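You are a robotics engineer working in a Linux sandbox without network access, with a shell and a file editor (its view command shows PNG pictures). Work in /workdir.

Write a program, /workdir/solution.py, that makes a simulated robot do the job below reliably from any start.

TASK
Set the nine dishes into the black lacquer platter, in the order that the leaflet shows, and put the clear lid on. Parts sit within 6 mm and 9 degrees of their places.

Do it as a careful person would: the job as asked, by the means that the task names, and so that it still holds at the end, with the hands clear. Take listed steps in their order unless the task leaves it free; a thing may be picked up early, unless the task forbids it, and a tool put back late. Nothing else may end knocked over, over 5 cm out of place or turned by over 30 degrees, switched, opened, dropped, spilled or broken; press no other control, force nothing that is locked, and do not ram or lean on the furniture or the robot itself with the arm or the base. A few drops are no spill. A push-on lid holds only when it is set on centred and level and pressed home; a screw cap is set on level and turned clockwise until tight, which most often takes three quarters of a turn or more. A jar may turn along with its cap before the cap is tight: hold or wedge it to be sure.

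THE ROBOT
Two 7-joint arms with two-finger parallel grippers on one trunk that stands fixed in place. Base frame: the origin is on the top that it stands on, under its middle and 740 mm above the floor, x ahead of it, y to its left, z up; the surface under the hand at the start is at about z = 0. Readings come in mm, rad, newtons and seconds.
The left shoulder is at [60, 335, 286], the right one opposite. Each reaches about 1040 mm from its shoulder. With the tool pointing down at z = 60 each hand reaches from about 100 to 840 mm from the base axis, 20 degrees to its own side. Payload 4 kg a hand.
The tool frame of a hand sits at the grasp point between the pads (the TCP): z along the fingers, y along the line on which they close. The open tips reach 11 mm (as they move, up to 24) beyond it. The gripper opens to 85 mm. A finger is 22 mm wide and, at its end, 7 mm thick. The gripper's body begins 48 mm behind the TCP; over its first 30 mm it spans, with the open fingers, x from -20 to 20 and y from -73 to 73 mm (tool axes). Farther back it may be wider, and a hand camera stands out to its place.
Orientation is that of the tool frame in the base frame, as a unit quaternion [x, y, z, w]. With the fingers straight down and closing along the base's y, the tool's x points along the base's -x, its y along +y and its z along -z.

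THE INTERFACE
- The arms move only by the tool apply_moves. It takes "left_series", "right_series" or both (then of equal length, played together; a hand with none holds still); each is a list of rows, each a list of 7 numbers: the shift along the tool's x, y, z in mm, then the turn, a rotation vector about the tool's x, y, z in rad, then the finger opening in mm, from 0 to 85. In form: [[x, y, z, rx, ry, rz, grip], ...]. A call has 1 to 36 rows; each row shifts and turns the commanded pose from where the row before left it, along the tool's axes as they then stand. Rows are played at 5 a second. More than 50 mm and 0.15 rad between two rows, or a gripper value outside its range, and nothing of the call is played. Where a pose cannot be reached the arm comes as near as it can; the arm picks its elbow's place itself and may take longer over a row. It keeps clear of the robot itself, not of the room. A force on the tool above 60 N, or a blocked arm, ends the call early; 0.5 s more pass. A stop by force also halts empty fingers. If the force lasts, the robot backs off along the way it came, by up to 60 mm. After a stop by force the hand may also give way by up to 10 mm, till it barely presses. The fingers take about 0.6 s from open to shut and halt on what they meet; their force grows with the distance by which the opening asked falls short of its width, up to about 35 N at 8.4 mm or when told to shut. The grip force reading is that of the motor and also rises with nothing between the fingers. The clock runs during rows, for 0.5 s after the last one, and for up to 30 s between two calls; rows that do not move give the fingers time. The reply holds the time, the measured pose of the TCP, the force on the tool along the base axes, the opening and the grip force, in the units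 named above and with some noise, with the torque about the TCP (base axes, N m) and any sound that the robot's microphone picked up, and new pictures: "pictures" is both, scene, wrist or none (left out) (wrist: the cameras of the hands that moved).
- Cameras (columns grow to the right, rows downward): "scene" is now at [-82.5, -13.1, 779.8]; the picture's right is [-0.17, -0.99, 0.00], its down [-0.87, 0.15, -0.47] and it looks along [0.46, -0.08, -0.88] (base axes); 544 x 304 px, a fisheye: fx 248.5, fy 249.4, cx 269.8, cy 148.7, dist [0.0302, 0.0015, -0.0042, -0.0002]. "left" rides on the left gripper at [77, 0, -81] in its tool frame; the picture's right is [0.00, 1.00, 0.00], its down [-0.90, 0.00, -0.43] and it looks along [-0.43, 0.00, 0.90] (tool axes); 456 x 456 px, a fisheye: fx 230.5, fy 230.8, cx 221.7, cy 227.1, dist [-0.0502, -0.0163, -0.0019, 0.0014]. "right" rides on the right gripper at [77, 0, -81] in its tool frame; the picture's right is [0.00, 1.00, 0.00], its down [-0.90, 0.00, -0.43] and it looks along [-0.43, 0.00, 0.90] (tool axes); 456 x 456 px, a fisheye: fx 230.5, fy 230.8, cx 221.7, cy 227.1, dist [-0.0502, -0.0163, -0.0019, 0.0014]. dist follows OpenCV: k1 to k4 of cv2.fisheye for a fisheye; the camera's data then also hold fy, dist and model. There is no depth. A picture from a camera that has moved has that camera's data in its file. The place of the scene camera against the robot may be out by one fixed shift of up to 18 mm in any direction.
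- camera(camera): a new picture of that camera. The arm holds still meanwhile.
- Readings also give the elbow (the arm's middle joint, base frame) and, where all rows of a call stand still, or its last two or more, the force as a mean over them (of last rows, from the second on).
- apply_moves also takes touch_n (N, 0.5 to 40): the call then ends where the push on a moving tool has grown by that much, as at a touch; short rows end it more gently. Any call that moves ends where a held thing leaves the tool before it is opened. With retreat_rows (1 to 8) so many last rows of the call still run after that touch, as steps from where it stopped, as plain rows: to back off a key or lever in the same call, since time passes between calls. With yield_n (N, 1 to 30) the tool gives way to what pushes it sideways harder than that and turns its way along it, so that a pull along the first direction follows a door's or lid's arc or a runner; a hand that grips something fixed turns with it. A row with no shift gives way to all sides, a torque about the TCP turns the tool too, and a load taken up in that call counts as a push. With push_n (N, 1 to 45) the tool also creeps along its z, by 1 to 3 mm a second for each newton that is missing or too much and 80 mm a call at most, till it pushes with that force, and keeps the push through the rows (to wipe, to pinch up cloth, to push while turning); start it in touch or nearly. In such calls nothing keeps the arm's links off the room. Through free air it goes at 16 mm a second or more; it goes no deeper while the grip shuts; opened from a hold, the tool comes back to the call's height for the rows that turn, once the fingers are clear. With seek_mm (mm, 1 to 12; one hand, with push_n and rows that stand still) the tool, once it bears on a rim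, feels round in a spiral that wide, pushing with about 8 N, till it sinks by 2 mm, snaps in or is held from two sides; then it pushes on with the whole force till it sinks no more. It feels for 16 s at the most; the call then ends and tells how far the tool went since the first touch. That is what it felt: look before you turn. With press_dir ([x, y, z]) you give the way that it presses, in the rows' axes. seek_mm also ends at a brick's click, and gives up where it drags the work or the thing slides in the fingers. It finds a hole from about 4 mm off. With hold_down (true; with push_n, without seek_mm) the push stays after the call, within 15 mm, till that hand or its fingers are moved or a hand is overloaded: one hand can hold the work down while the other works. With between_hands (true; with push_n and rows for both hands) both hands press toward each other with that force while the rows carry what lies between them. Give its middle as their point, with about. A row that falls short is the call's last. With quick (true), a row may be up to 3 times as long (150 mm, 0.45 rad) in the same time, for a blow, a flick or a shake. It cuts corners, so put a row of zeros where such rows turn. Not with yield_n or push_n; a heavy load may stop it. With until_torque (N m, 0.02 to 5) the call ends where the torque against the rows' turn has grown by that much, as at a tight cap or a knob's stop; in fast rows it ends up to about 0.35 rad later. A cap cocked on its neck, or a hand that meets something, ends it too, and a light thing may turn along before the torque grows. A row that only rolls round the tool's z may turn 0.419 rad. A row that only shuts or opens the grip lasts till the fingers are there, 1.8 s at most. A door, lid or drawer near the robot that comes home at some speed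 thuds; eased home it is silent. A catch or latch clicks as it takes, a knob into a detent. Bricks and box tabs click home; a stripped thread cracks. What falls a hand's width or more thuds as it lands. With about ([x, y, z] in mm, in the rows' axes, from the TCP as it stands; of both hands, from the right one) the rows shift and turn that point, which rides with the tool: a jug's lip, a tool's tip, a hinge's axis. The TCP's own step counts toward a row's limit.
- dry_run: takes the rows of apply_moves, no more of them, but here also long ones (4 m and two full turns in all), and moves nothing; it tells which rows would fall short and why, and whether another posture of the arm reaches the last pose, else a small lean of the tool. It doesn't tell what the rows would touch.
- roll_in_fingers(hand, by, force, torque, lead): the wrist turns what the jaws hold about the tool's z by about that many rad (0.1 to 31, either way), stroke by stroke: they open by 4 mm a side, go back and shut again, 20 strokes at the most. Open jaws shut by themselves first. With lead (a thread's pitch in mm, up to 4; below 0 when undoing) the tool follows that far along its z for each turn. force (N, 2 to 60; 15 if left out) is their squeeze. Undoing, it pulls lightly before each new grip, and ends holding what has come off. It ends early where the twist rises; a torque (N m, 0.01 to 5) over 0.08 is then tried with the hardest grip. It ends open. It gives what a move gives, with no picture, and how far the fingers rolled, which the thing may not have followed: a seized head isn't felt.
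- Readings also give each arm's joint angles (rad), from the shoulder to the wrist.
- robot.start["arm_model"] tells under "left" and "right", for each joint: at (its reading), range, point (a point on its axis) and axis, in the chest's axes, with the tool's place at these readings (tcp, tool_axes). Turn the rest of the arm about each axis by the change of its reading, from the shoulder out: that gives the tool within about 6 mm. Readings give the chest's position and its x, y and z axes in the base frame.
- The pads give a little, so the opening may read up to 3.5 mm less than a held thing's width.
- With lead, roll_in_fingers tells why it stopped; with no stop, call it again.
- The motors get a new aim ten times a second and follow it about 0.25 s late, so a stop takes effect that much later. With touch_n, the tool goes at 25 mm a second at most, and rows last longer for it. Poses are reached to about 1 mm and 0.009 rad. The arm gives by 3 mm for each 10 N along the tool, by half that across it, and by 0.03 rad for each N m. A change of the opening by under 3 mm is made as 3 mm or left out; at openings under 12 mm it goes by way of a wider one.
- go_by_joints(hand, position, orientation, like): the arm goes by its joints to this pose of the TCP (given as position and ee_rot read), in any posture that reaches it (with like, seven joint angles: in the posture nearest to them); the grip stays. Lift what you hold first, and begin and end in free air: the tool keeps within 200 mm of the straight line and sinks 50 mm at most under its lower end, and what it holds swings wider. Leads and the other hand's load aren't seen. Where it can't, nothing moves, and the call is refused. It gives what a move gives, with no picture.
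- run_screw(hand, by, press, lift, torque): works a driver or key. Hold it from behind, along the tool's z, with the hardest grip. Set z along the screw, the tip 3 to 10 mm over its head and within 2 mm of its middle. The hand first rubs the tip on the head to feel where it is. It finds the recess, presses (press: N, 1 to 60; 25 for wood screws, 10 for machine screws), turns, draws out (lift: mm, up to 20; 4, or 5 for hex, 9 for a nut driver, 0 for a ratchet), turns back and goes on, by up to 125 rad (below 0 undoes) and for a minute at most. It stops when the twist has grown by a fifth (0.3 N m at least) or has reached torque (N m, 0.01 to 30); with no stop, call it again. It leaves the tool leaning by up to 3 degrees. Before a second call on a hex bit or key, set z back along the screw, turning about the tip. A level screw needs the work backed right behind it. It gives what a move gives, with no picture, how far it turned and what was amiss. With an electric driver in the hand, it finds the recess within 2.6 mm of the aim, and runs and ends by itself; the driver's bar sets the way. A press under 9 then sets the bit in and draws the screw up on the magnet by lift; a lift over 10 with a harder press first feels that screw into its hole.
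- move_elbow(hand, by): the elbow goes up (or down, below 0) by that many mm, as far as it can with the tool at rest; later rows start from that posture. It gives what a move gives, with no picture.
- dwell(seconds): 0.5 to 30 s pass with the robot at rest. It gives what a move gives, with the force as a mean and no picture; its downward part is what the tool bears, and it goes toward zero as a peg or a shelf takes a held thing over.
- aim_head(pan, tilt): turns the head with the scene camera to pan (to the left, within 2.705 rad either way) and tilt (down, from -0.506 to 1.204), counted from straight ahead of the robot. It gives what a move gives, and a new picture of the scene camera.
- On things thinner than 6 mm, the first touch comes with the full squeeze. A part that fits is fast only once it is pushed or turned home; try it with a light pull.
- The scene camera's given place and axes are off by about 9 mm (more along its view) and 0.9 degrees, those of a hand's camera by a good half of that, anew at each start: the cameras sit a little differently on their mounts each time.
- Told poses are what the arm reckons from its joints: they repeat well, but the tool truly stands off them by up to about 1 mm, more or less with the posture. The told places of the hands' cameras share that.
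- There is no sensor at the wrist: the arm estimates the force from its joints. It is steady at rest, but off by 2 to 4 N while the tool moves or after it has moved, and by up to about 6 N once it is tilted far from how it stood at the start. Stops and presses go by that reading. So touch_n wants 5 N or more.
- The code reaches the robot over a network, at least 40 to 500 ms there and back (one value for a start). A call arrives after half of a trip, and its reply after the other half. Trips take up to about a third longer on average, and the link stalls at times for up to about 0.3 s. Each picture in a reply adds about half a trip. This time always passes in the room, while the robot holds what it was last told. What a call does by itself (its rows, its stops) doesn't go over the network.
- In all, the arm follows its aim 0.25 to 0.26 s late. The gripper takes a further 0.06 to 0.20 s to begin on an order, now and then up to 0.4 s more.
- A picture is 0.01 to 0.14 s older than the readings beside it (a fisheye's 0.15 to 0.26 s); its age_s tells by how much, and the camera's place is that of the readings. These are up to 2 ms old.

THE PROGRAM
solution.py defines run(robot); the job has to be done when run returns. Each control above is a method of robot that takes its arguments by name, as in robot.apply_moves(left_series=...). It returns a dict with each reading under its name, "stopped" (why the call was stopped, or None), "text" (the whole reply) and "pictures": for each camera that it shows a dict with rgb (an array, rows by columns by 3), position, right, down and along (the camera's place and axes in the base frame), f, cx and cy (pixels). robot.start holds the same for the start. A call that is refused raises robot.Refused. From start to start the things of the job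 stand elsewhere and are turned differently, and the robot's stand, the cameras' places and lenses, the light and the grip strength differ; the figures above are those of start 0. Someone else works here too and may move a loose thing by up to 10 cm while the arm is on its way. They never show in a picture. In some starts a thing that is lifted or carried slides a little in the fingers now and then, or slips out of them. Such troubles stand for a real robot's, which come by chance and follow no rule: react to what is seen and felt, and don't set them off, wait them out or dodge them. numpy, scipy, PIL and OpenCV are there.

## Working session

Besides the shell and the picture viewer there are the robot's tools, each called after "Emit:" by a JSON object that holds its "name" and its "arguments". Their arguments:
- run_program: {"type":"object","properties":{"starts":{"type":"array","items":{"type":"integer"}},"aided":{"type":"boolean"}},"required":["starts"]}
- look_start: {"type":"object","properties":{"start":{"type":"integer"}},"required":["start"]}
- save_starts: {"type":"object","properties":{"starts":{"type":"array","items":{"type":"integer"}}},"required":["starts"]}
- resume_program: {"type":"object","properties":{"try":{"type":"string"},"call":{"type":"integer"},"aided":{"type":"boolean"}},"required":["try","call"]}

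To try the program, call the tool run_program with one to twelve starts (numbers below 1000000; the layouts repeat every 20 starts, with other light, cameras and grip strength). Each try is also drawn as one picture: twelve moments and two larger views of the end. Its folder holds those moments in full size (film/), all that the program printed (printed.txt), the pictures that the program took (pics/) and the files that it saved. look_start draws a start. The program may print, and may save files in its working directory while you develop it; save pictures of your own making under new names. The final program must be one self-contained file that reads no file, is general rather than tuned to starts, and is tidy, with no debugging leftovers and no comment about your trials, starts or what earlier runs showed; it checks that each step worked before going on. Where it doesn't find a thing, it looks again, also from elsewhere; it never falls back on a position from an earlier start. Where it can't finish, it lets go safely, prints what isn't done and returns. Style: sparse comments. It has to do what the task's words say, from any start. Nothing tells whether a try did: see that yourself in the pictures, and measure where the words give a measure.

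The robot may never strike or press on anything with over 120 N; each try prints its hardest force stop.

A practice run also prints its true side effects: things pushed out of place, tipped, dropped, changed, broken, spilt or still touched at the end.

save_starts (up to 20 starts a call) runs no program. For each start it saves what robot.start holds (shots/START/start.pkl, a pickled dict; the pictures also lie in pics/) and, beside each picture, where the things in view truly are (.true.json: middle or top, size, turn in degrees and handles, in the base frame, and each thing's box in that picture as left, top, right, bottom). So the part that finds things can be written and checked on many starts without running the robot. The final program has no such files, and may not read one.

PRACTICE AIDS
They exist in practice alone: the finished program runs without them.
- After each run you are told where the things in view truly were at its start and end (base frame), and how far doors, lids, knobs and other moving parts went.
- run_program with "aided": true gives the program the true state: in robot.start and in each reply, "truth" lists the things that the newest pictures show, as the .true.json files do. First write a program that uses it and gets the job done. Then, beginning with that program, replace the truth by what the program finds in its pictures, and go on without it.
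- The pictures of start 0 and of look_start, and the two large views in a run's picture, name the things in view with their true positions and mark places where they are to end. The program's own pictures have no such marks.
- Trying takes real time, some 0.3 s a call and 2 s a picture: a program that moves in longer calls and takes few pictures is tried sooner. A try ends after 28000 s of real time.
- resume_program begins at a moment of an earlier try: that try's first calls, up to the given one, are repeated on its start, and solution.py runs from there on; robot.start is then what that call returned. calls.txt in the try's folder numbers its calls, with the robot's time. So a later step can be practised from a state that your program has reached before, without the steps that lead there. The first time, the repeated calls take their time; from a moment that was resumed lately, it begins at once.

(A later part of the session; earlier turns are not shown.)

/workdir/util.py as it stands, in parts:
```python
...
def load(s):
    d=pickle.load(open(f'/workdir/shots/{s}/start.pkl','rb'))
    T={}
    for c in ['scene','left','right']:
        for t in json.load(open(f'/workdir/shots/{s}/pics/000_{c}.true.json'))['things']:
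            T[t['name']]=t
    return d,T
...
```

View /workdir/v/a.png

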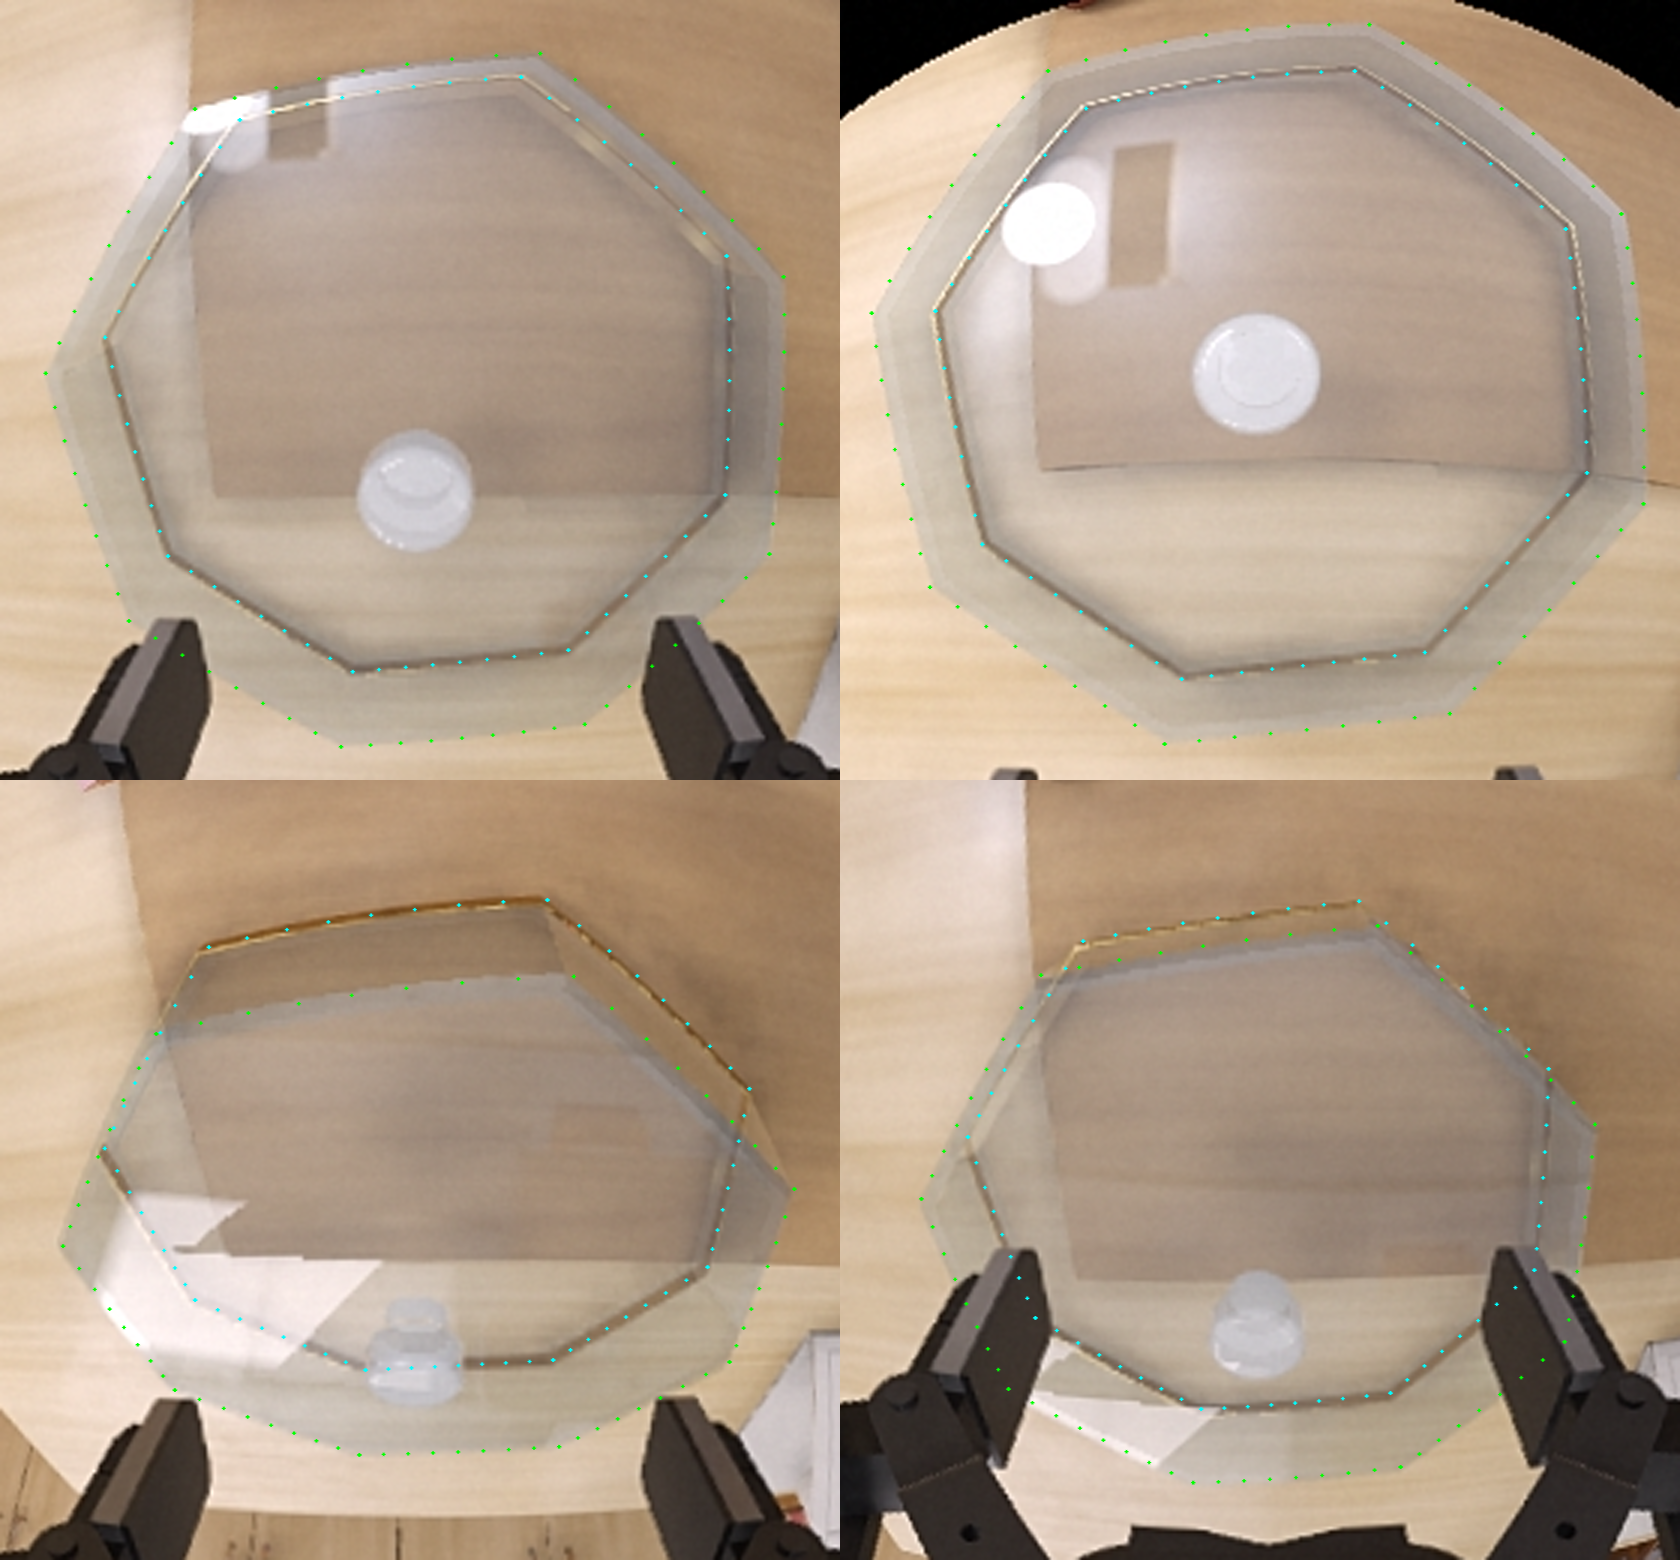

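View /workdir/v/b.png

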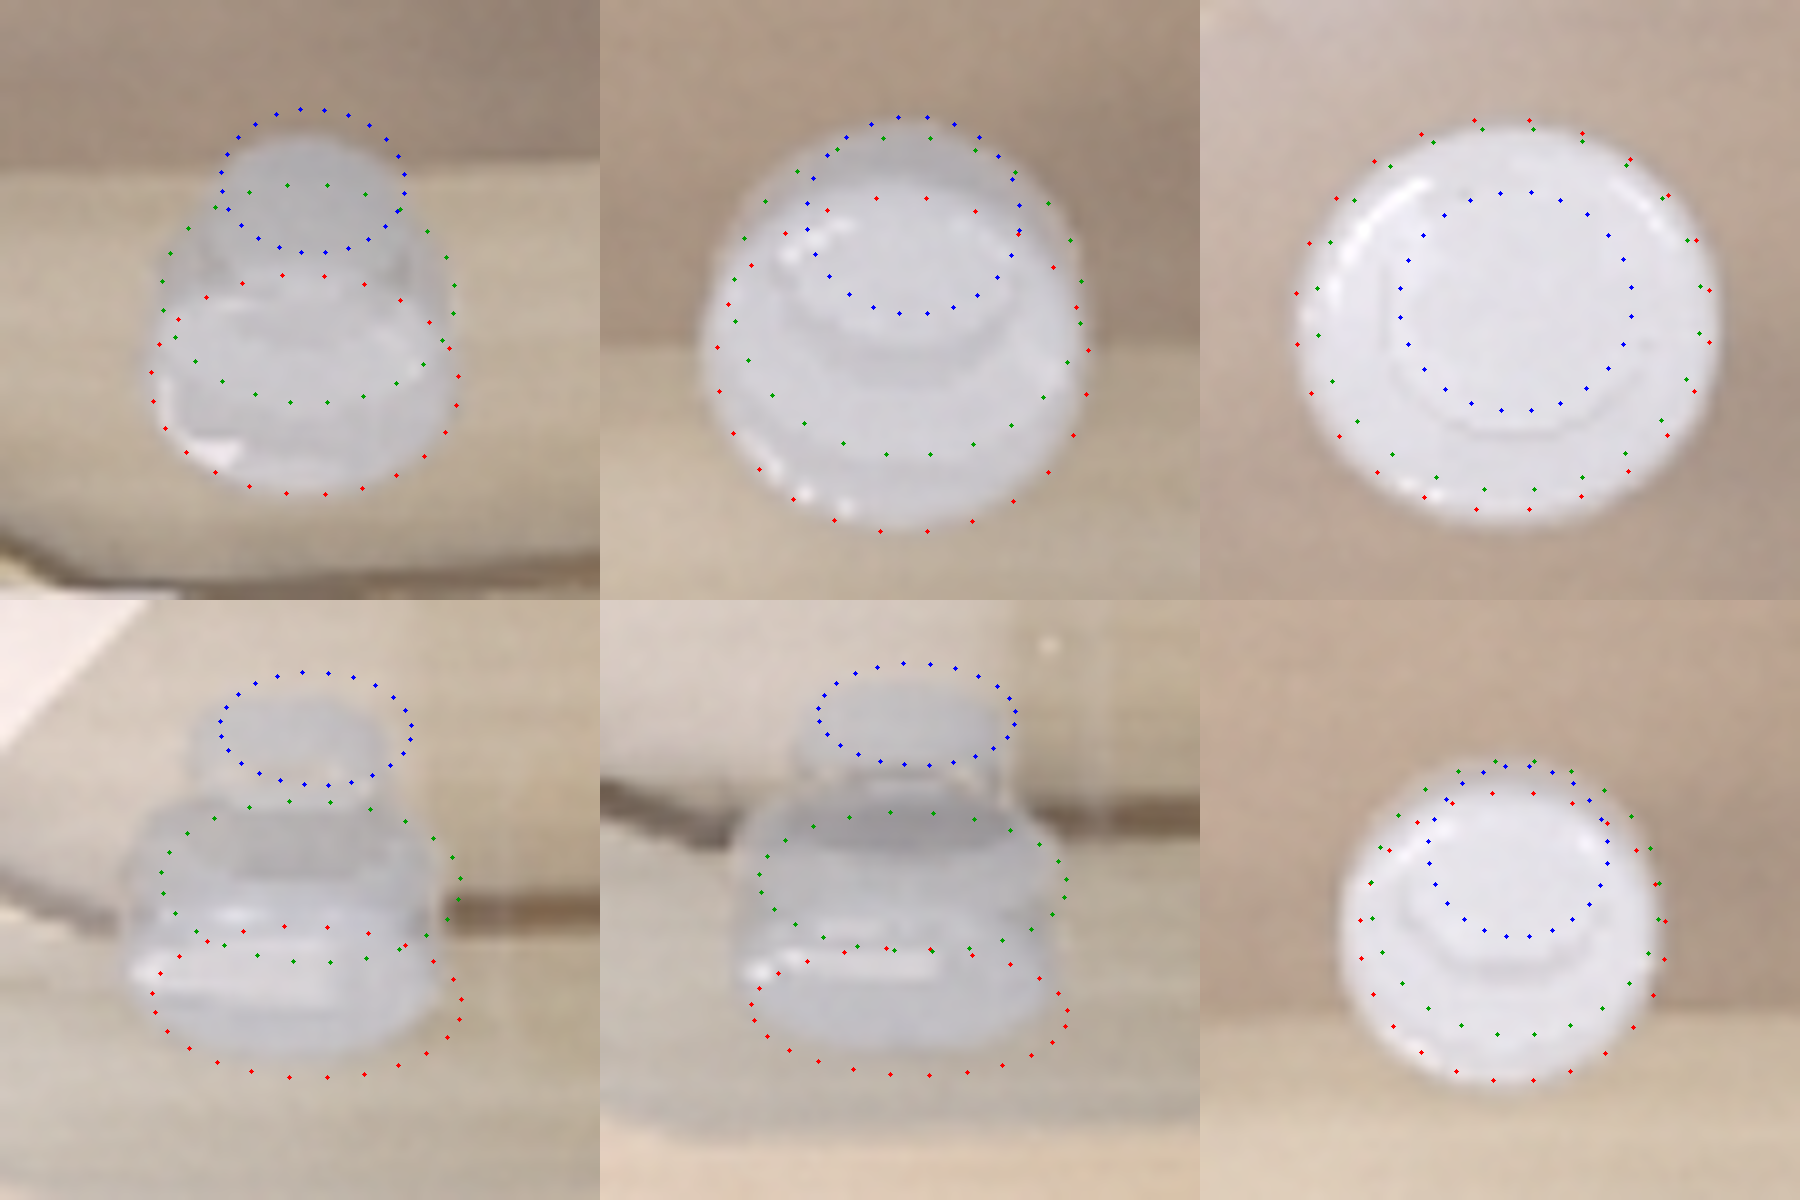

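```bash
cd /workdir; cat > reach.py <<'E'
from util import *
names=['carrot','cucumber','egg white','beef','pickled radish','egg yolk','mushroom','red cabbage','pancake']
S={'L':np.array([60,335]),'R':np.array([60,-335])}
tot=0
for s in range(20):
    d,T=load(s);P=T['lacquer platter'];c=np.array(P['centre'][:2]);y=np.radians((P['yaw']+22.5)%45-22.5)
    row=[]
    for i,n in enumerate(names+['lid']):
        t=T.get(n+' dish') or T['platter lid'];p=np.array(t['centre'][:2])
        g=c+(59*np.array([np.cos(y-i*np.pi/4),np.sin(y-i*np.pi/4)]) if i<8 else 0)
        ok=lambda q,a:245<np.linalg.norm(q-S[a])<715
        a=''.join(a for a in S if ok(p,a));b=''.join(a for a in S if ok(g,a))
        both=set(a)&set(b)
        row.append(('.' if both else f'{a or "-"}>{b or "-"}({min(np.linalg.norm(p-S[k]) for k in S):.0f})').ljust(11));tot+=not both
    print(s,*row, [round(d[k+'_joint angles'][6],1) for k in('left','right')],d['left_position'],d['right_position'])
print(tot)
for s in range(20):
    d,T=load(s);print(d['left_joint angles'],d['right_joint angles'],d['left_ee_rot'],d['head pan, tilt'])
E
python3 reach.py
```

```text
0 .           .           .           .           .           .           .           .           ->LR(182)   .           [2.4, 2.6] [439.0, 136.7, 323.2] [417.1, -193.0, 322.6]
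1 .           .           ->LR(171)   .           .           .           .           .           .           .           [-2.4, 2.4] [515.8, 426.5, 249.6] [374.0, -46.3, 348.5]
2 .           ->LR(219)   .           .           .           .           .           .           .           .           [2.4, 2.4] [441.3, 126.5, 256.2] [484.5, -246.4, 302.2]
3 .           .           ->LR(238)   .           .           .           .           .           .           .           [-2.7, 2.4] [476.9, 429.2, 270.4] [374.3, -37.3, 316.3]
4 .           ->LR(146)   ->LR(158)   .           .           .           .           .           .           .           [2.2, 2.4] [405.2, 217.5, 348.0] [441.5, -128.4, 268.0]
5 .           .           .           .           .           .           .           .           ->LR(236)   .           [2.5, -2.6] [543.2, -17.2, 321.8] [441.1, -434.7, 289.1]
6 .           .           .           .           ->L(237)    .           .           .           ->LR(146)   .           [2.5, -2.6] [543.0, -2.1, 327.7] [394.8, -486.3, 301.5]
7 .           ->LR(192)   .           .           .           .           .           .           .           .           [2.5, 2.5] [517.1, 165.2, 241.8] [419.9, -187.5, 321.3]
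8 .           ->LR(204)   ->LR(153)   .           .           .           .           .           .           .           [2.6, 2.5] [466.3, 280.3, 291.1] [447.2, -109.1, 325.9]
9 .           ->LR(175)   .           .           .           .           .           .           .           .           [2.4, 2.4] [521.3, 267.5, 242.6] [451.3, -87.5, 277.5]
10 .           .           .           .           .           .           .           .           .           .           [2.5, 2.5] [433.6, 152.6, 321.7] [489.0, -237.0, 293.5]
11 .           .           .           .           .           .           .           .           ->LR(219)   .           [2.4, 2.5] [454.7, 63.6, 239.4] [444.5, -377.2, 286.3]
12 .           ->LR(224)   .           .           .           .           .           .           .           .           [2.7, 2.5] [413.5, 201.6, 303.6] [492.6, -229.5, 258.2]
13 .           .           .           .           .           .           .           .           .           .           [2.6, 2.5] [475.7, 263.0, 330.4] [491.1, -233.6, 294.6]
14 .           .           ->LR(203)   .           .           .           .           .           .           .           [-2.4, 2.2] [467.1, 569.6, 275.7] [371.1, 62.0, 218.7]
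15 .           ->LR(178)   ->LR(222)   .           .           .           .           .           .           .           [2.6, 2.5] [461.3, 287.5, 327.0] [427.3, -170.1, 271.3]
16 .           ->LR(231)   ->LR(188)   .           .           .           .           .           ->LR(190)   .           [2.5, 2.6] [436.3, 144.1, 267.2] [482.3, -250.7, 249.3]
17 .           .           ->LR(209)   L>R(432)    .           ->R(234)    L>R(528)    .           .           .           [-2.4, 2.3] [442.4, 572.7, 258.8] [376.6, 0.3, 245.2]
18 .           .           .           .           .           ->LR(228)   .           .           ->LR(182)   .           [2.4, 2.5] [405.8, 217.0, 307.6] [452.8, -80.9, 325.6]
19 .           .           .           .           .           .           .           .           .           .           [-1.8, 2.3] [167.4, 662.5, 337.6] [376.3, 5.7, 326.8]
27
[-0.047, 0.368, -0.75, 1.456, 0.251, 1.415, 2.433] [-0.293, 0.276, -0.855, 1.587, 0.209, 1.374, 2.557] [0.0, 1.0, 0.0, 0.0] [-0.166, 1.084]
[0.482, 0.62, 1.175, 1.539, -0.579, 1.37, -2.4] [0.642, 0.271, -0.122, 1.41, 0.033, 1.463, 2.379] [-0.001, 1.0, 0.0, 0.001] [0.311, 1.201]
[-0.002, 0.431, -0.714, 1.593, 0.297, 1.229, 2.375] [-0.538, 0.583, -1.241, 1.48, 0.552, 1.468, 2.435] [0.001, 1.0, 0.0, 0.0] [0.019, 1.087]
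[0.23, 0.354, 0.651, 1.609, -0.222, 1.255, -2.684] [0.668, 0.298, -0.108, 1.475, 0.031, 1.372, 2.363] [-0.001, 1.0, 0.0, -0.001] [0.079, 0.698]
[-0.667, 0.565, -1.621, 1.567, 0.565, 1.6, 2.197] [0.042, 0.4, -0.634, 1.573, 0.246, 1.25, 2.424] [0.0, 1.0, 0.0, 0.001] [0.023, 1.014]
[0.569, 0.742, -0.148, 0.724, 0.101, 1.679, 2.471] [0.384, 0.283, 0.859, 1.677, -0.222, 1.285, -2.623] [-0.001, 1.0, 0.0, 0.001] [-0.208, 0.974]
[0.55, 0.716, -0.138, 0.757, 0.091, 1.676, 2.498] [0.147, 0.182, 0.709, 1.716, -0.124, 1.292, -2.552] [0.0, 1.0, 0.0, 0.0] [-0.705, 0.791]
[-0.091, 0.579, -0.731, 1.435, 0.393, 1.276, 2.47] [-0.26, 0.284, -0.834, 1.578, 0.215, 1.372, 2.545] [0.001, 1.0, 0.001, 0.0] [0.307, 1.201]
[-0.651, 0.506, -1.192, 1.581, 0.475, 1.381, 2.555] [0.199, 0.368, -0.471, 1.384, 0.164, 1.429, 2.473] [0.001, 1.0, -0.001, 0.0] [-0.314, 1.201]
[-0.548, 0.775, -1.299, 1.501, 0.749, 1.433, 2.365] [0.209, 0.44, -0.525, 1.456, 0.223, 1.306, 2.391] [0.0, 1.0, 0.0, 0.0] [0.147, 1.201]
[-0.024, 0.316, -0.642, 1.499, 0.192, 1.389, 2.513] [-0.436, 0.525, -1.054, 1.478, 0.461, 1.407, 2.512] [0.0, 1.0, 0.0, 0.0] [-0.108, 1.1]
[0.346, 0.487, -0.382, 1.482, 0.187, 1.211, 2.389] [2.056, -0.77, 1.429, 1.712, 0.759, 1.567, 2.456] [0.0, 1.0, 0.001, -0.001] [0.178, 1.087]
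[-0.087, 0.215, -0.534, 1.66, 0.113, 1.297, 2.674] [-0.407, 0.562, -1.025, 1.545, 0.49, 1.314, 2.466] [0.0, 1.0, 0.0, 0.0] [-0.375, 1.114]
[-0.503, 0.429, -1.012, 1.445, 0.363, 1.466, 2.635] [-0.457, 0.56, -1.127, 1.47, 0.506, 1.428, 2.459] [0.0, 1.0, 0.001, 0.0] [0.506, 0.881]
[-0.171, 0.443, 0.564, 1.445, -0.239, 1.321, -2.393] [0.897, 0.525, 0.0, 1.443, 0.0, 1.175, 2.239] [0.0, 1.0, 0.0, 0.0] [0.086, 0.744]
[-0.665, 0.436, -1.157, 1.51, 0.4, 1.456, 2.639] [-0.187, 0.363, -0.815, 1.658, 0.276, 1.241, 2.454] [0.0, 1.0, 0.0, 0.001] [0.225, 0.812]
[0.056, 0.356, -0.553, 1.613, 0.195, 1.227, 2.496] [-0.417, 0.49, -0.906, 1.613, 0.403, 1.237, 2.576] [0.001, 1.0, 0.0, 0.0] [0.11, 1.065]
[-0.255, 0.4, 0.456, 1.548, -0.182, 1.237, -2.403] [0.801, 0.405, -0.005, 1.548, 0.003, 1.187, 2.335] [-0.001, 1.0, 0.0, 0.0] [0.597, 0.855]
[-0.63, 0.398, -1.311, 1.676, 0.391, 1.37, 2.4] [0.375, 0.393, -0.291, 1.325, 0.11, 1.44, 2.482] [-0.001, 1.0, -0.002, 0.001] [0.07, 1.035]
[-0.935, 0.091, 0.363, 1.669, -0.033, 1.388, -1.838] [0.822, 0.363, 0.016, 1.344, -0.005, 1.433, 2.335] [0.0, 1.0, 0.0, 0.0] [0.541, 0.813]
```

```bash
cd /workdir; mkdir -p src; cat > src/a_base.py <<'E'
"""Fills the nine dish platter as its leaflet shows and puts the lid on.

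Lengths are in mm, angles in rad, poses are 4 x 4 matrices in the base frame.
"""
import cv2
import numpy as np
from scipy.optimize import linear_sum_assignment
from scipy.spatial.transform import Rotation

PI = np.pi
EIGHTH = PI / 4
UP = np.array([0.0, 0.0, 1.0])


class Trouble(Exception):
    """A step did not work."""


# ---------------------------------------------------------------- poses

def unit(v):
    return v / (np.linalg.norm(v, axis=-1, keepdims=True) + 1e-12)


def wrap(angle, period=2 * PI):
    return (angle + period / 2) % period - period / 2


def pose(at=(0, 0, 0), turn=(0, 0, 0)):
    out = np.eye(4)
    out[:3, :3] = Rotation.from_rotvec(turn).as_matrix()
    out[:3, 3] = at
    return out


def flat(x, y, z, yaw=0.0):
    return pose((x, y, z), (0, 0, yaw))


def inv(frame):
    return np.linalg.inv(frame)


def apply(frame, points):
    return np.asarray(points, float) @ frame[:3, :3].T + frame[:3, 3]


def shifted(frame, by):
    return pose(by) @ frame


def turn_of(frame):
    return Rotation.from_matrix(frame[:3, :3]).as_rotvec()


def yaw_of(frame):
    return np.arctan2(frame[1, 0] - frame[0, 1], frame[0, 0] + frame[1, 1])


def tilt_of(frame):
    return np.arccos(min(1.0, abs(frame[2, 2])))


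def apart(a, b):
    """Distance and angle between two poses."""
    return np.linalg.norm(a[:3, 3] - b[:3, 3]), np.linalg.norm(turn_of(inv(a) @ b))


def heading(angle):
    return np.array([np.cos(angle), np.sin(angle), 0.0])


FLIP = np.diag([1.0, -1.0, -1.0, 1.0])


def tool_down(at, facing, lean=0.0):
    """The tool pointing down, its camera toward `facing`; `lean` tips the wrist away from there."""
    return flat(*at, facing) @ FLIP @ pose(turn=(0, lean, 0))
E
cat > src/c_arm.py <<'E'


# ---------------------------------------------------------------- arms

WRIST = 309.5
NEAR, FAR = 252.0, 722.0
MAX_TWIST = 2.75
ROW_MM, ROW_RAD = 40.0, 0.14


class Arm:
    def __init__(self, robot, side):
        self.robot, self.side = robot, side
        self.sign = 1 if side == "left" else -1
        self.shoulder = np.array([60.0, 332.0 * self.sign, 286.0])
        self.grip = 85.0
        self.aim = None
        self.read(robot.start)

    def read(self, reply):
        self.reply = reply
        self.now = pose(reply[self.side + "_position"],
                        Rotation.from_quat(reply[self.side + "_ee_rot"]).as_rotvec())
        self.width = reply[self.side + "_grip_width"]
        self.joints = reply[self.side + "_joint angles"]
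        if self.aim is None or reply["stopped"] or not self.arrived():
            self.aim = self.now
        else:
            slip = inv(self.aim) @ self.now
            self.aim = self.aim @ pose(0.3 * slip[:3, 3], 0.3 * turn_of(slip))

    def arrived(self):
        distance, angle = apart(self.aim, self.now)
        return distance < 3 and angle < 0.025

    def polar(self, tool):
        """Wrist radius and bearing from the shoulder, tool height, twist from the bearing, lean."""
        wrist = tool[:3, 3] - WRIST * tool[:3, 2] - self.shoulder
        bearing = np.arctan2(wrist[1], wrist[0])
        upright = tool @ FLIP
        facing = yaw_of(upright)
        lean = turn_of(flat(0, 0, 0, -facing) @ upright)
        return np.array([np.hypot(*wrist[:2]), bearing, tool[2, 3], wrap(facing - bearing), *lean[:2]])

    def from_polar(self, polar):
        radius, bearing, height, twist, *lean = polar
        tool = flat(0, 0, height, bearing + twist) @ pose(turn=(*lean, 0)) @ FLIP
        rise = height - WRIST * tool[2, 2] - self.shoulder[2]
        radius = max(radius, np.sqrt(max(0.0, (NEAR - 4) ** 2 - rise ** 2)))
        tool[:2, 3] = (self.shoulder + radius * heading(bearing) + WRIST * tool[:3, 2])[:2]
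        return tool

    def slack(self, tool):
        """How far inside the arm's reach a pose lies."""
        wrist = tool[:3, 3] - WRIST * tool[:3, 2] - self.shoulder
        span = np.linalg.norm(wrist)
        return min(span - NEAR, FAR - span, np.hypot(*wrist[:2]) - 190)

    def sweep(self, start, end, twist=None):
        """Poses along an arc about the shoulder that keeps the last joint off its stops."""
        a, b = self.polar(start), self.polar(end)
        if twist is not None:
            a[3] = twist + wrap(a[3] - twist)
        steps = 2 + int(max(abs(b - a) / (25, 0.06, 25, 0.12, 0.08, 0.08)))
        return [self.from_polar(a + (b - a) * t) for t in np.arange(1, steps) / steps] + [end]

    def rows(self, path, speed=ROW_MM, start=None):
        rows, at = [], self.aim if start is None else start
        for goal in path:
            distance, angle = apart(at, goal)
            count = max(1, int(np.ceil(max(distance / speed, angle / ROW_RAD))))
            shift, turn = (goal - at)[:3, 3] / count, turn_of(inv(at) @ goal) / count
            for _ in range(count):
                step = at[:3, :3].T @ shift
                rows.append([*map(float, step), *map(float, turn), self.grip])
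                at = at @ pose(step, turn)
        return rows

    def play(self, rows, **options):
        reply = self.robot.apply_moves(**{self.side + "_series": rows}, **options)
        for row in rows:
            self.aim = self.aim @ pose(row[:3], row[3:6])
        there = self.aim
        self.read(reply)
        return not reply["stopped"] and apart(there, self.now)[0] < 3 and apart(there, self.now)[1] < 0.025

    def follow(self, path, speed=ROW_MM, rest=0, **options):
        """Moves through poses; tells whether it got there."""
        rows = self.rows(path, speed) + [[0.0] * 6 + [self.grip]] * rest
        for first in range(0, len(rows), 36):
            last = first + 36 >= len(rows)
            kept = {k: v for k, v in options.items() if last or k != "pictures"}
            if not self.play(rows[first:first + 36], **kept):
                return False
        return True

    def route(self, goal, height):
        """Up to at least `height`, round the shoulder, and down to the goal."""
        start = shifted(self.aim, UP * max(0.0, height - self.aim[2, 3]))
        end = shifted(goal, UP * max(0.0, height - goal[2, 3]))
        return [start] + self.sweep(start, end, -self.sign * self.joints[6]) + [goal]
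E
cat > dev_collect.py <<'E'

import pickle
LOG=[]
def shot(arm,tag,goal,height):
    ok=arm.follow(arm.route(goal,height),rest=2,pictures='wrist')
    r=arm.reply
    print(tag,arm.side,ok,goal[:3,3].round(),arm.polar(goal).round(2),arm.joints,r['clock'],r['stopped'] or '',[l for l in r['text'].split('\n') if 'allow' in l or ':' not in l],'' if ok else arm.now[:3,3])
    if arm.side in r.get('pictures',{}): LOG.append((tag,arm.side,{k:v for k,v in r.items() if k!='text'}))
def clamp(arm,t):
    p=arm.polar(t);rise=t[2,3]+WRIST-286
    p[0]=min(max(p[0],230),np.sqrt(700**2-rise**2));return arm.from_polar(p)
def run(robot):
    T={t['name']:t for t in robot.start['truth']}
    A=[Arm(robot,'left'),Arm(robot,'right')]
    park=lambda a:a.from_polar([330,a.sign*.9,300,0,0,0])
    for a in A: shot(a,'park',park(a),320)
    for a in A:
        for b in (1.25,.3,-.65):
            shot(a,'survey',a.from_polar([400 if b>-.5 else 380,a.sign*b,280,a.sign*2.4*(1 if b>-.5 else -1),0,0]),300)
        c=np.array(T['lacquer platter']['centre']);v=c-a.shoulder;b=np.arctan2(v[1],v[0])
        for tw,z,off in ((-1.6,190,40),(-1.6,100,-30),(0,90,50),(1.6,100,-30),(1.6,190,60),):
            shot(a,'platter',clamp(a,tool_down(np.r_[c[:2],z]-off*heading(b+tw),b+tw)),130)
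        for n,t in T.items():
            if 'dish' not in n and 'lid' not in n: continue
            c=np.array(t['centre']);v=c-a.shoulder;b=np.arctan2(v[1],v[0]);r=np.hypot(*v[:2])
            if (c[1]-T['lacquer platter']['centre'][1])*a.sign<0: continue
            top=t['foot_top_z'][1]
            if r>255:
                tw=1.2 if 'lid' not in n else 0.5
                shot(a,n,clamp(a,tool_down(np.r_[c[:2],top+90]-55*heading(b+tw),b+tw)),130)
                shot(a,n,clamp(a,tool_down(np.r_[c[:2],top+50],b-.3)),110)
                if 'lid' in n: shot(a,n,clamp(a,tool_down(np.r_[c[:2],top+110]-50*heading(b-1.5),b-1.5)),130)
            else:
                for tw in (2.3,-2.3) if abs(b)<1 else (-2.3*a.sign,):
                  for lean in (.3,.45,.6,.75):
                    g=tool_down(np.r_[c[:2],top+70],b+tw,lean)
                    if a.slack(g)>10: shot(a,n,g,150);break
        shot(a,'park',park(a),250)
    pickle.dump(LOG,open('log.pkl','wb'))
E
cat src/a_base.py src/c_arm.py dev_collect.py > solution.py; python3 -c "
from solution import *
t=tool_down((0,0,0),0,.3);print(t.round(2), -WRIST*t[:3,2])"
```

```text
[[ 0.96  0.    0.3   0.  ]
 [ 0.   -1.    0.    0.  ]
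 [ 0.3   0.   -0.96  0.  ]
 [ 0.    0.    0.    1.  ]] [-91.46350396  -0.         295.67664338]
```

Emit:
{"name": "run_program", "arguments": {"starts": [0,4,5,17], "aided": true}}

```text
start 0: the program ran to its end; ended at 243 s after 51 calls; force stops 0; side effects: none; picture: runs/005_start0/film.png
truly, at the start (base frame, mm): lacquer platter middle [317.0, -90.0, 12.0], turned 2.0 degrees; carrot dish middle [394.0, 279.0, 25.0], turned 161.0 degrees; cucumber dish middle [278.0, -472.0, 25.0], turned -174.0 degrees; egg white dish middle [56.0, 219.0, 17.0], turned -86.0 degrees; beef dish middle [505.0, 243.0, 25.0], turned 60.0 degrees; pickled radish dish middle [238.0, -276.0, 25.0], turned -89.0 degrees; egg yolk dish middle [146.0, 156.0, 17.0], turned 18.0 degrees; mushroom dish middle [324.0, 401.0, 23.0], turned -174.0 degrees; red cabbage dish middle [451.0, 376.0, 25.0], turned 176.0 degrees; pancake dish middle [239.0, -369.0, 32.0], turned -89.0 degrees; platter lid middle [462.0, -432.0, 41.0], turned -172.0 degrees; first platter board middle [360.0, 255.0, 4.0], turned -90.0 degrees; platter leaflet middle [635.0, -40.0, 133.0], turned -90.0 degrees; second platter board middle [347.0, -368.0, 4.0], turned -89.0 degrees
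truly, at the end (base frame, mm): lacquer platter middle [317.0, -90.0, 12.0], turned 2.0 degrees; carrot dish middle [394.0, 279.0, 25.0], turned 161.0 degrees; cucumber dish middle [278.0, -472.0, 25.0], turned -174.0 degrees; egg white dish middle [56.0, 219.0, 17.0], turned -86.0 degrees; beef dish middle [505.0, 243.0, 25.0], turned 60.0 degrees; pickled radish dish middle [238.0, -276.0, 25.0], turned -89.0 degrees; egg yolk dish middle [146.0, 156.0, 17.0], turned 18.0 degrees; mushroom dish middle [324.0, 401.0, 23.0], turned -174.0 degrees; red cabbage dish middle [451.0, 376.0, 25.0], turned 176.0 degrees; pancake dish middle [239.0, -369.0, 32.0], turned -89.0 degrees; platter lid middle [462.0, -432.0, 41.0], turned -172.0 degrees; second platter board middle [347.0, -368.0, 4.0], turned -89.0 degrees
359. -132.  190.] [359.79   0.59 190.     1.77   0.     0.  ] [-0.286, 0.593, -1.276, 1.941, 0.641, 1.098, 1.093] 174.5  ["right joints allow a turn about the tool's z of: [4.887, -2.618]"] 
cucumber dish right True [ 234. -504.  132.] [244.59  -0.78 132.     1.41   0.     0.  ] [-1.621, 0.309, -0.993, 2.353, 0.426, 0.66, 0.939] 180.7  ["right joints allow a turn about the tool's z of: [4.538, -3.491]"] 
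cucumber dish right True [ 278. -472.   92.] [259.08  -0.57  92.    -0.3    0.     0.  ] [-0.937, 0.347, -0.436, 2.386, 0.321, 0.459, -0.635] 185.3  ["right joints allow a turn about the tool's z of: [4.538, -5.061]"] 
pickled radish dish right True [ 238. -276.  112.] [ 2.5677e+02  4.0000e-02  1.1200e+02  2.5700e+00 -0.0000e+00 -3.0000e-01] [-0.902, 0.798, -1.421, 2.375, 0.681, 0.925, 1.58] 191.9  ["right joints allow a turn about the tool's z of: [6.283, -2.443]"] 
pickled radish dish right True [ 238. -276.  112.] [256.77   0.57 112.    -2.57  -0.    -0.3 ] [0.614, 0.286, 0.059, 2.403, 0.23, 0.723, -2.745] 202.6  ["right joints allow a turn about the tool's z of: [2.443, -6.283]"] 
pancake dish right True [ 239. -369.  126.] [253.09  -0.48 126.     2.57   0.    -0.3 ] [-1.429, 0.6, -1.297, 2.363, 0.452, 0.848, 1.881] 213.4  ["right joints allow a turn about the tool's z of: [5.934, -2.618]"] 
pancake dish right True [ 239. -369.  126.] [ 2.5309e+02  7.0000e-02  1.2600e+02 -2.5700e+00 -0.0000e+00 -3.0000e-01] [0.253, 0.237, 0.232, 2.393, 0.173, 0.777, -2.662] 224.2  ["right joints allow a turn about the tool's z of: [2.443, -6.283]"] 
platter lid right True [ 409. -446.  174.] [ 3.6693e+02 -3.2000e-01  1.7400e+02  5.7000e-01  0.0000e+00  0.0000e+00] [-0.621, 0.339, -0.38, 1.953, 0.159, 0.876, 0.414] 231.2  ["right joints allow a turn about the tool's z of: [4.887, -3.84]"] 
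platter lid right True [ 462. -432.  134.] [ 4.1425e+02 -2.4000e-01  1.3400e+02 -3.0000e-01  0.0000e+00  0.0000e+00] [-0.382, 0.475, -0.183, 1.869, 0.119, 0.808, -0.403] 234.3  ["right joints allow a turn about the tool's z of: [3.84, -4.363]"] 
platter lid right True [ 471. -383.  194.] [ 4.1373e+02 -1.2000e-01  1.9400e+02 -1.6200e+00  0.0000e+00  0.0000e+00] [-0.044, 0.368, 0.115, 1.794, -0.049, 0.979, -1.567] 238.3  ["right joints allow a turn about the tool's z of: [2.618, -5.76]"] 
park right True [ 265. -590.  300.] [330.   -0.9 300.    0.    0.    0. ] [-0.644, 0.07, 0.288, 1.815, -0.023, 1.26, 0.037] 242.9  ["right joints allow a turn about the tool's z of: [3.142, -2.967]"]

start 4: the program ran to its end; ended at 273 s after 54 calls; force stops 0; side effects: none; picture: runs/005_start4/film.png
truly, at the start (base frame, mm): lacquer platter middle [274.0, 45.0, 12.0], turned 174.0 degrees; carrot dish middle [331.0, 226.0, 25.0], turned -93.0 degrees; cucumber dish middle [195.0, -390.0, 23.0], turned -169.0 degrees; egg white dish middle [213.0, 374.0, 25.0], turned 144.0 degrees; beef dish middle [457.0, 235.0, 25.0], turned -18.0 degrees; pickled radish dish middle [261.0, -172.0, 25.0], turned 165.0 degrees; egg yolk dish middle [221.0, 241.0, 25.0], turned -15.0 degrees; mushroom dish middle [461.0, 445.0, 25.0], turned -143.0 degrees; red cabbage dish middle [352.0, 362.0, 25.0], turned 130.0 degrees; pancake dish middle [239.0, -248.0, 32.0], turned -98.0 degrees; platter lid middle [436.0, -360.0, 41.0], turned -129.0 degrees; second platter board middle [346.0, -264.0, 4.0], turned -98.0 degrees; platter leaflet middle [635.0, 88.0, 133.0], turned -90.0 degrees; first platter board middle [352.0, 338.0, 4.0], turned -89.0 degrees
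truly, at the end (base frame, mm): lacquer platter middle [274.0, 45.0, 12.0], turned 174.0 degrees; carrot dish middle [331.0, 226.0, 25.0], turned -93.0 degrees; cucumber dish middle [195.0, -390.0, 23.0], turned -169.0 degrees; egg white dish middle [213.0, 374.0, 25.0], turned 144.0 degrees; beef dish middle [457.0, 235.0, 25.0], turned -18.0 degrees; pickled radish dish middle [261.0, -172.0, 25.0], turned 165.0 degrees; egg yolk dish middle [221.0, 241.0, 25.0], turned -15.0 degrees; mushroom dish middle [461.0, 445.0, 25.0], turned -143.0 degrees; red cabbage dish middle [352.0, 362.0, 25.0], turned 130.0 degrees; pancake dish middle [239.0, -248.0, 32.0], turned -98.0 degrees; platter lid middle [436.0, -360.0, 41.0], turned -129.0 degrees; first platter board middle [352.0, 338.0, 4.0], turned -89.0 degrees; second platter board middle [346.0, -264.0, 4.0], turned -98.0 degrees
 [5.411, -2.618]"] 
platter right True [327.  17. 190.] [439.37   0.92 190.     1.74   0.     0.  ] [0.304, 0.62, -0.96, 1.695, 0.555, 1.124, 1.227] 202.2  ["right joints allow a turn about the tool's z of: [5.934, -2.443]"] 
cucumber dish right True [ 195. -390.  117.] [257.04  -0.81 117.     2.7   -0.    -0.45] [-1.635, 0.63, -1.147, 2.386, 0.346, 0.853, 2.087] 209.7  ["right joints allow a turn about the tool's z of: [6.283, -2.443]"] 
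cucumber dish right True [ 195. -390.  117.] [257.04  -0.   117.    -2.7    0.    -0.45] [0.969, 0.984, 1.698, 2.445, -0.604, 1.121, -1.477] 221.2  ["right joints allow a turn about the tool's z of: [1.745, -6.283]"] 
pickled radish dish right True [ 277. -225.  132.] [242.46   0.46 132.     1.41   0.     0.  ] [0.749, 0.157, 0.34, 2.395, -0.089, 0.604, 1.536] 230.7  ["right joints allow a turn about the tool's z of: [6.283, -1.571]"] 
pickled radish dish right True [ 261. -172.   92.] [256.91   0.67  92.    -0.3    0.     0.  ] [1.134, 0.332, 0.592, 2.426, -0.412, 0.473, 0.176] 235.4  ["right joints allow a turn about the tool's z of: [4.538, -5.061]"] 
pancake dish right True [ 239. -248.  126.] [ 2.6751e+02  1.8000e-01  1.2600e+02  2.5600e+00  0.0000e+00 -3.0000e-01] [0.511, 0.267, 0.408, 2.363, -0.335, 0.829, 2.904] 242.1  ["right joints allow a turn about the tool's z of: [6.283, -0.175]"] 
pancake dish right True [ 239. -248.  126.] [267.51   0.7  126.    -2.56   0.    -0.3 ] [1.7, 0.972, 1.784, 2.381, -0.702, 1.187, -1.302] 253.0  ["right joints allow a turn about the tool's z of: [2.443, -5.76]"] 
platter lid right True [ 386. -383.  172.] [ 3.2983e+02 -1.5000e-01  1.7200e+02  5.8000e-01  0.0000e+00  0.0000e+00] [0.602, 0.325, 0.97, 2.101, -0.349, 0.881, 0.993] 260.2  ["right joints allow a turn about the tool's z of: [5.061, -2.443]"] 
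platter lid right True [ 436. -360.  132.] [ 3.7704e+02 -7.0000e-02  1.3200e+02 -3.0000e-01  0.0000e+00  0.0000e+00] [0.672, 0.585, 1.084, 2.028, -0.656, 0.92, 0.394] 263.5  ["right joints allow a turn about the tool's z of: [4.014, -4.538]"] 
platter lid right True [ 436. -310.  192.] [ 3.7682e+02  6.0000e-02  1.9200e+02 -1.6300e+00  0.0000e+00  0.0000e+00] [0.99, 0.709, 1.517, 1.934, -0.75, 1.265, -0.787] 267.7  ["right joints allow a turn about the tool's z of: [2.618, -4.538]"] 
park right True [ 265. -590.  300.] [330.   -0.9 300.    0.    0.    0. ] [0.323, 0.188, 1.449, 1.838, -0.195, 1.283, 0.283] 272.8  ["right joints allow a turn about the tool's z of: [4.363, -2.967]"]

start 5: the program ran to its end; ended at 253 s after 51 calls; force stops 0; side effects: none; picture: runs/005_start5/film.png
truly, at the start (base frame, mm): lacquer platter middle [328.0, -119.0, 12.0], turned -93.0 degrees; carrot dish middle [333.0, 112.0, 25.0], turned -112.0 degrees; cucumber dish middle [241.0, -539.0, 25.0], turned -27.0 degrees; egg white dish middle [159.0, 189.0, 17.0], turned 143.0 degrees; beef dish middle [482.0, 119.0, 25.0], turned -171.0 degrees; pickled radish dish middle [233.0, -323.0, 25.0], turned -112.0 degrees; egg yolk dish middle [116.0, 34.0, 17.0], turned -135.0 degrees; mushroom dish middle [461.0, 239.0, 25.0], turned -75.0 degrees; red cabbage dish middle [334.0, 304.0, 23.0], turned 115.0 degrees; pancake dish middle [263.0, -455.0, 32.0], turned -93.0 degrees; platter lid middle [465.0, -549.0, 41.0], turned 8.0 degrees; platter leaflet middle [636.0, -135.0, 133.0], turned -91.0 degrees; second platter board middle [371.0, -460.0, 4.0], turned -93.0 degrees; first platter board middle [370.0, 159.0, 4.0], turned -89.0 degrees
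truly, at the end (base frame, mm): lacquer platter middle [328.0, -119.0, 12.0], turned -93.0 degrees; carrot dish middle [333.0, 112.0, 25.0], turned -112.0 degrees; cucumber dish middle [241.0, -539.0, 25.0], turned -27.0 degrees; egg white dish middle [159.0, 189.0, 17.0], turned 143.0 degrees; beef dish middle [482.0, 119.0, 25.0], turned -171.0 degrees; pickled radish dish middle [233.0, -323.0, 25.0], turned -112.0 degrees; egg yolk dish middle [116.0, 34.0, 17.0], turned -135.0 degrees; mushroom dish middle [461.0, 239.0, 25.0], turned -75.0 degrees; red cabbage dish middle [334.0, 304.0, 23.0], turned 115.0 degrees; pancake dish middle [263.0, -455.0, 32.0], turned -93.0 degrees; platter lid middle [465.0, -549.0, 41.0], turned 8.0 degrees; second platter board middle [371.0, -460.0, 4.0], turned -93.0 degrees
ue [ 367. -165.  190.] [349.27   0.5  190.     1.77   0.     0.  ] [0.236, 0.264, -0.312, 1.988, 0.101, 0.904, 1.674] 183.1  ["right joints allow a turn about the tool's z of: [6.283, -2.618]"] 
cucumber dish right True [ 189. -558.  132.] [260.14  -1.05 132.     1.4    0.     0.  ] [-0.719, 0.194, 0.394, 2.346, -0.131, 0.621, 1.559] 189.9  ["right joints allow a turn about the tool's z of: [6.109, -3.316]"] 
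cucumber dish right True [ 241. -539.   92.] [274.97  -0.85  92.    -0.3    0.     0.  ] [-0.346, 0.377, 0.663, 2.367, -0.475, 0.527, 0.244] 194.6  ["right joints allow a turn about the tool's z of: [4.189, -5.061]"] 
pickled radish dish right True [ 233. -323.  112.] [ 2.439e+02 -2.300e-01  1.120e+02  2.580e+00  0.000e+00 -3.000e-01] [-0.23, 0.267, 0.023, 2.435, -0.243, 0.719, 2.813] 201.4  ["right joints allow a turn about the tool's z of: [6.283, -2.443]"] 
pickled radish dish right True [ 233. -323.  112.] [243.9    0.34 112.    -2.58   0.    -0.3 ] [1.26, 0.482, 1.26, 2.468, -0.33, 0.742, -1.974] 212.5  ["right joints allow a turn about the tool's z of: [2.443, -6.283]"] 
pancake dish right True [ 263. -455.  126.] [ 3.0599e+02 -7.7000e-01  1.2600e+02  2.5200e+00 -0.0000e+00 -3.0000e-01] [-0.901, 0.333, -0.155, 2.229, -0.168, 0.836, 2.634] 223.4  ["right joints allow a turn about the tool's z of: [6.283, -2.269]"] 
pancake dish right True [ 263. -455.  126.] [ 3.0599e+02 -3.2000e-01  1.2600e+02 -2.5200e+00  0.0000e+00 -3.0000e-01] [0.635, 0.752, 1.477, 2.267, -0.565, 1.014, -1.632] 234.2  ["right joints allow a turn about the tool's z of: [2.269, -6.283]"] 
platter lid right True [ 410. -549.  174.] [412.05  -0.56 174.     0.56   0.     0.  ] [-0.202, 0.419, 0.497, 1.836, -0.244, 0.946, 0.82] 241.1  ["right joints allow a turn about the tool's z of: [4.712, -3.665]"] 
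platter lid right True [ 465. -549.  134.] [ 4.5947e+02 -4.9000e-01  1.3400e+02 -3.0000e-01  0.0000e+00  0.0000e+00] [-0.061, 0.613, 0.67, 1.735, -0.452, 0.955, 0.119] 244.3  ["right joints allow a turn about the tool's z of: [3.665, -4.363]"] 
platter lid right True [ 485. -503.  194.] [ 4.5865e+02 -3.8000e-01  1.9400e+02 -1.6100e+00  0.0000e+00  0.0000e+00] [0.26, 0.63, 1.045, 1.663, -0.578, 1.192, -1.066] 248.2  ["right joints allow a turn about the tool's z of: [2.443, -5.585]"] 
park right True [ 265. -590.  300.] [330.   -0.9 300.    0.    0.    0. ] [-0.01, 0.087, 0.988, 1.831, -0.079, 1.262, 0.124] 252.8  ["right joints allow a turn about the tool's z of: [4.363, -2.967]"]

start 17: the program ran to its end; ended at 216 s after 45 calls; force stops 0; side effects: none; picture: runs/005_start17/film.png
truly, at the start (base frame, mm): lacquer platter middle [287.0, 260.0, 12.0], turned 39.0 degrees; carrot dish middle [360.0, 495.0, 25.0], turned -90.0 degrees; cucumber dish middle [150.0, -186.0, 17.0], turned 70.0 degrees; egg white dish middle [85.0, 542.0, 17.0], turned 20.0 degrees; beef dish middle [469.0, 474.0, 25.0], turned -132.0 degrees; pickled radish dish middle [257.0, 41.0, 25.0], turned -90.0 degrees; egg yolk dish middle [258.0, 459.0, 25.0], turned -109.0 degrees; mushroom dish middle [513.0, 606.0, 23.0], turned 106.0 degrees; red cabbage dish middle [327.0, 668.0, 25.0], turned 21.0 degrees; pancake dish middle [116.0, 53.0, 24.0], turned -9.0 degrees; platter lid middle [407.0, -52.0, 43.0], turned -90.0 degrees; second platter board middle [364.0, -52.0, 4.0], turned -90.0 degrees; first platter board middle [360.0, 555.0, 4.0], turned -90.0 degrees; platter leaflet middle [628.0, 254.0, 133.0], turned -89.0 degrees
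truly, at the end (base frame, mm): lacquer platter middle [287.0, 260.0, 12.0], turned 39.0 degrees; carrot dish middle [360.0, 495.0, 25.0], turned -90.0 degrees; cucumber dish middle [150.0, -186.0, 17.0], turned 70.0 degrees; egg white dish middle [85.0, 542.0, 17.0], turned 20.0 degrees; beef dish middle [469.0, 474.0, 25.0], turned -132.0 degrees; pickled radish dish middle [257.0, 41.0, 25.0], turned -90.0 degrees; egg yolk dish middle [258.0, 459.0, 25.0], turned -109.0 degrees; mushroom dish middle [513.0, 606.0, 23.0], turned 106.0 degrees; red cabbage dish middle [327.0, 668.0, 25.0], turned 21.0 degrees; pancake dish middle [116.0, 53.0, 24.0], turned -9.0 degrees; platter lid middle [407.0, -52.0, 43.0], turned -90.0 degrees; first platter board middle [360.0, 555.0, 4.0], turned -90.0 degrees
] 166.1  ["right joints allow a turn about the tool's z of: [3.665, -3.665]"] 
platter right True [259. 270. 100.] [633.86   1.25 100.     1.55   0.     0.  ] [1.323, 0.948, 0.176, 1.03, -0.157, 1.175, 1.644] 170.7  ["right joints allow a turn about the tool's z of: [5.061, -1.745]"] 
platter right True [344. 240. 190.] [638.6    1.11 190.     1.69   0.     0.  ] [1.176, 0.887, 0.188, 0.855, -0.15, 1.408, 1.772] 173.1  ["right joints allow a turn about the tool's z of: [5.236, -1.396]"] 
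cucumber dish right True [ 150. -186.  104.] [242.25   0.73 104.     2.59   0.    -0.3 ] [0.759, 0.286, 0.047, 2.457, -0.262, 0.677, 2.836] 178.4  ["right joints allow a turn about the tool's z of: [6.283, -2.443]"] 
pickled radish dish right True [293.  -1. 132.] [405.15   0.96 132.     1.33   0.     0.  ] [1.196, 0.456, 0.33, 1.922, -0.197, 0.796, 1.525] 182.4  ["right joints allow a turn about the tool's z of: [5.585, -2.793]"] 
pickled radish dish right True [257.  41.  92.] [ 4.2183e+02  1.0800e+00  9.2000e+01 -3.0000e-01  0.0000e+00  0.0000e+00] [1.55, 0.627, 0.691, 1.922, -0.557, 0.792, 0.237] 187.0  ["right joints allow a turn about the tool's z of: [2.443, -4.363]"] 
pancake dish right True [164.  26. 138.] [372.66   1.29 138.     1.34   0.     0.  ] [1.468, 0.382, 0.239, 2.014, -0.129, 0.761, 1.477] 191.7  ["right joints allow a turn about the tool's z of: [4.189, -2.967]"] 
pancake dish right True [116.  53.  98.] [ 3.8905e+02  1.4300e+00  9.8000e+01 -3.0000e-01  0.0000e+00  0.0000e+00] [1.862, 0.538, 0.611, 2.026, -0.464, 0.712, 0.166] 196.3  ["right joints allow a turn about the tool's z of: [1.745, -4.538]"] 
platter lid right True [ 386. -103.  167.] [398.49   0.61 167.     0.57   0.     0.  ] [1.126, 0.433, 0.712, 1.906, -0.349, 0.93, 0.93] 201.0  ["right joints allow a turn about the tool's z of: [4.887, -3.665]"] 
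platter lid right True [407. -52. 127.] [ 4.4588e+02  6.8000e-01  1.2700e+02 -3.0000e-01  0.0000e+00  0.0000e+00] [1.223, 0.642, 0.845, 1.808, -0.581, 0.956, 0.251] 204.4  ["right joints allow a turn about the tool's z of: [3.84, -4.363]"] 
platter lid right True [373. -15. 187.] [445.15   0.79 187.    -1.61   0.     0.  ] [1.532, 0.7, 1.237, 1.726, -0.696, 1.241, -0.942] 208.5  ["right joints allow a turn about the tool's z of: [2.443, -5.76]"] 
park right True [ 265. -590.  300.] [330.   -0.9 300.    0.    0.    0. ] [0.311, 0.168, 1.419, 1.833, -0.175, 1.286, 0.251] 216.3  ["right joints allow a turn about the tool's z of: [4.363, -2.967]"]
```

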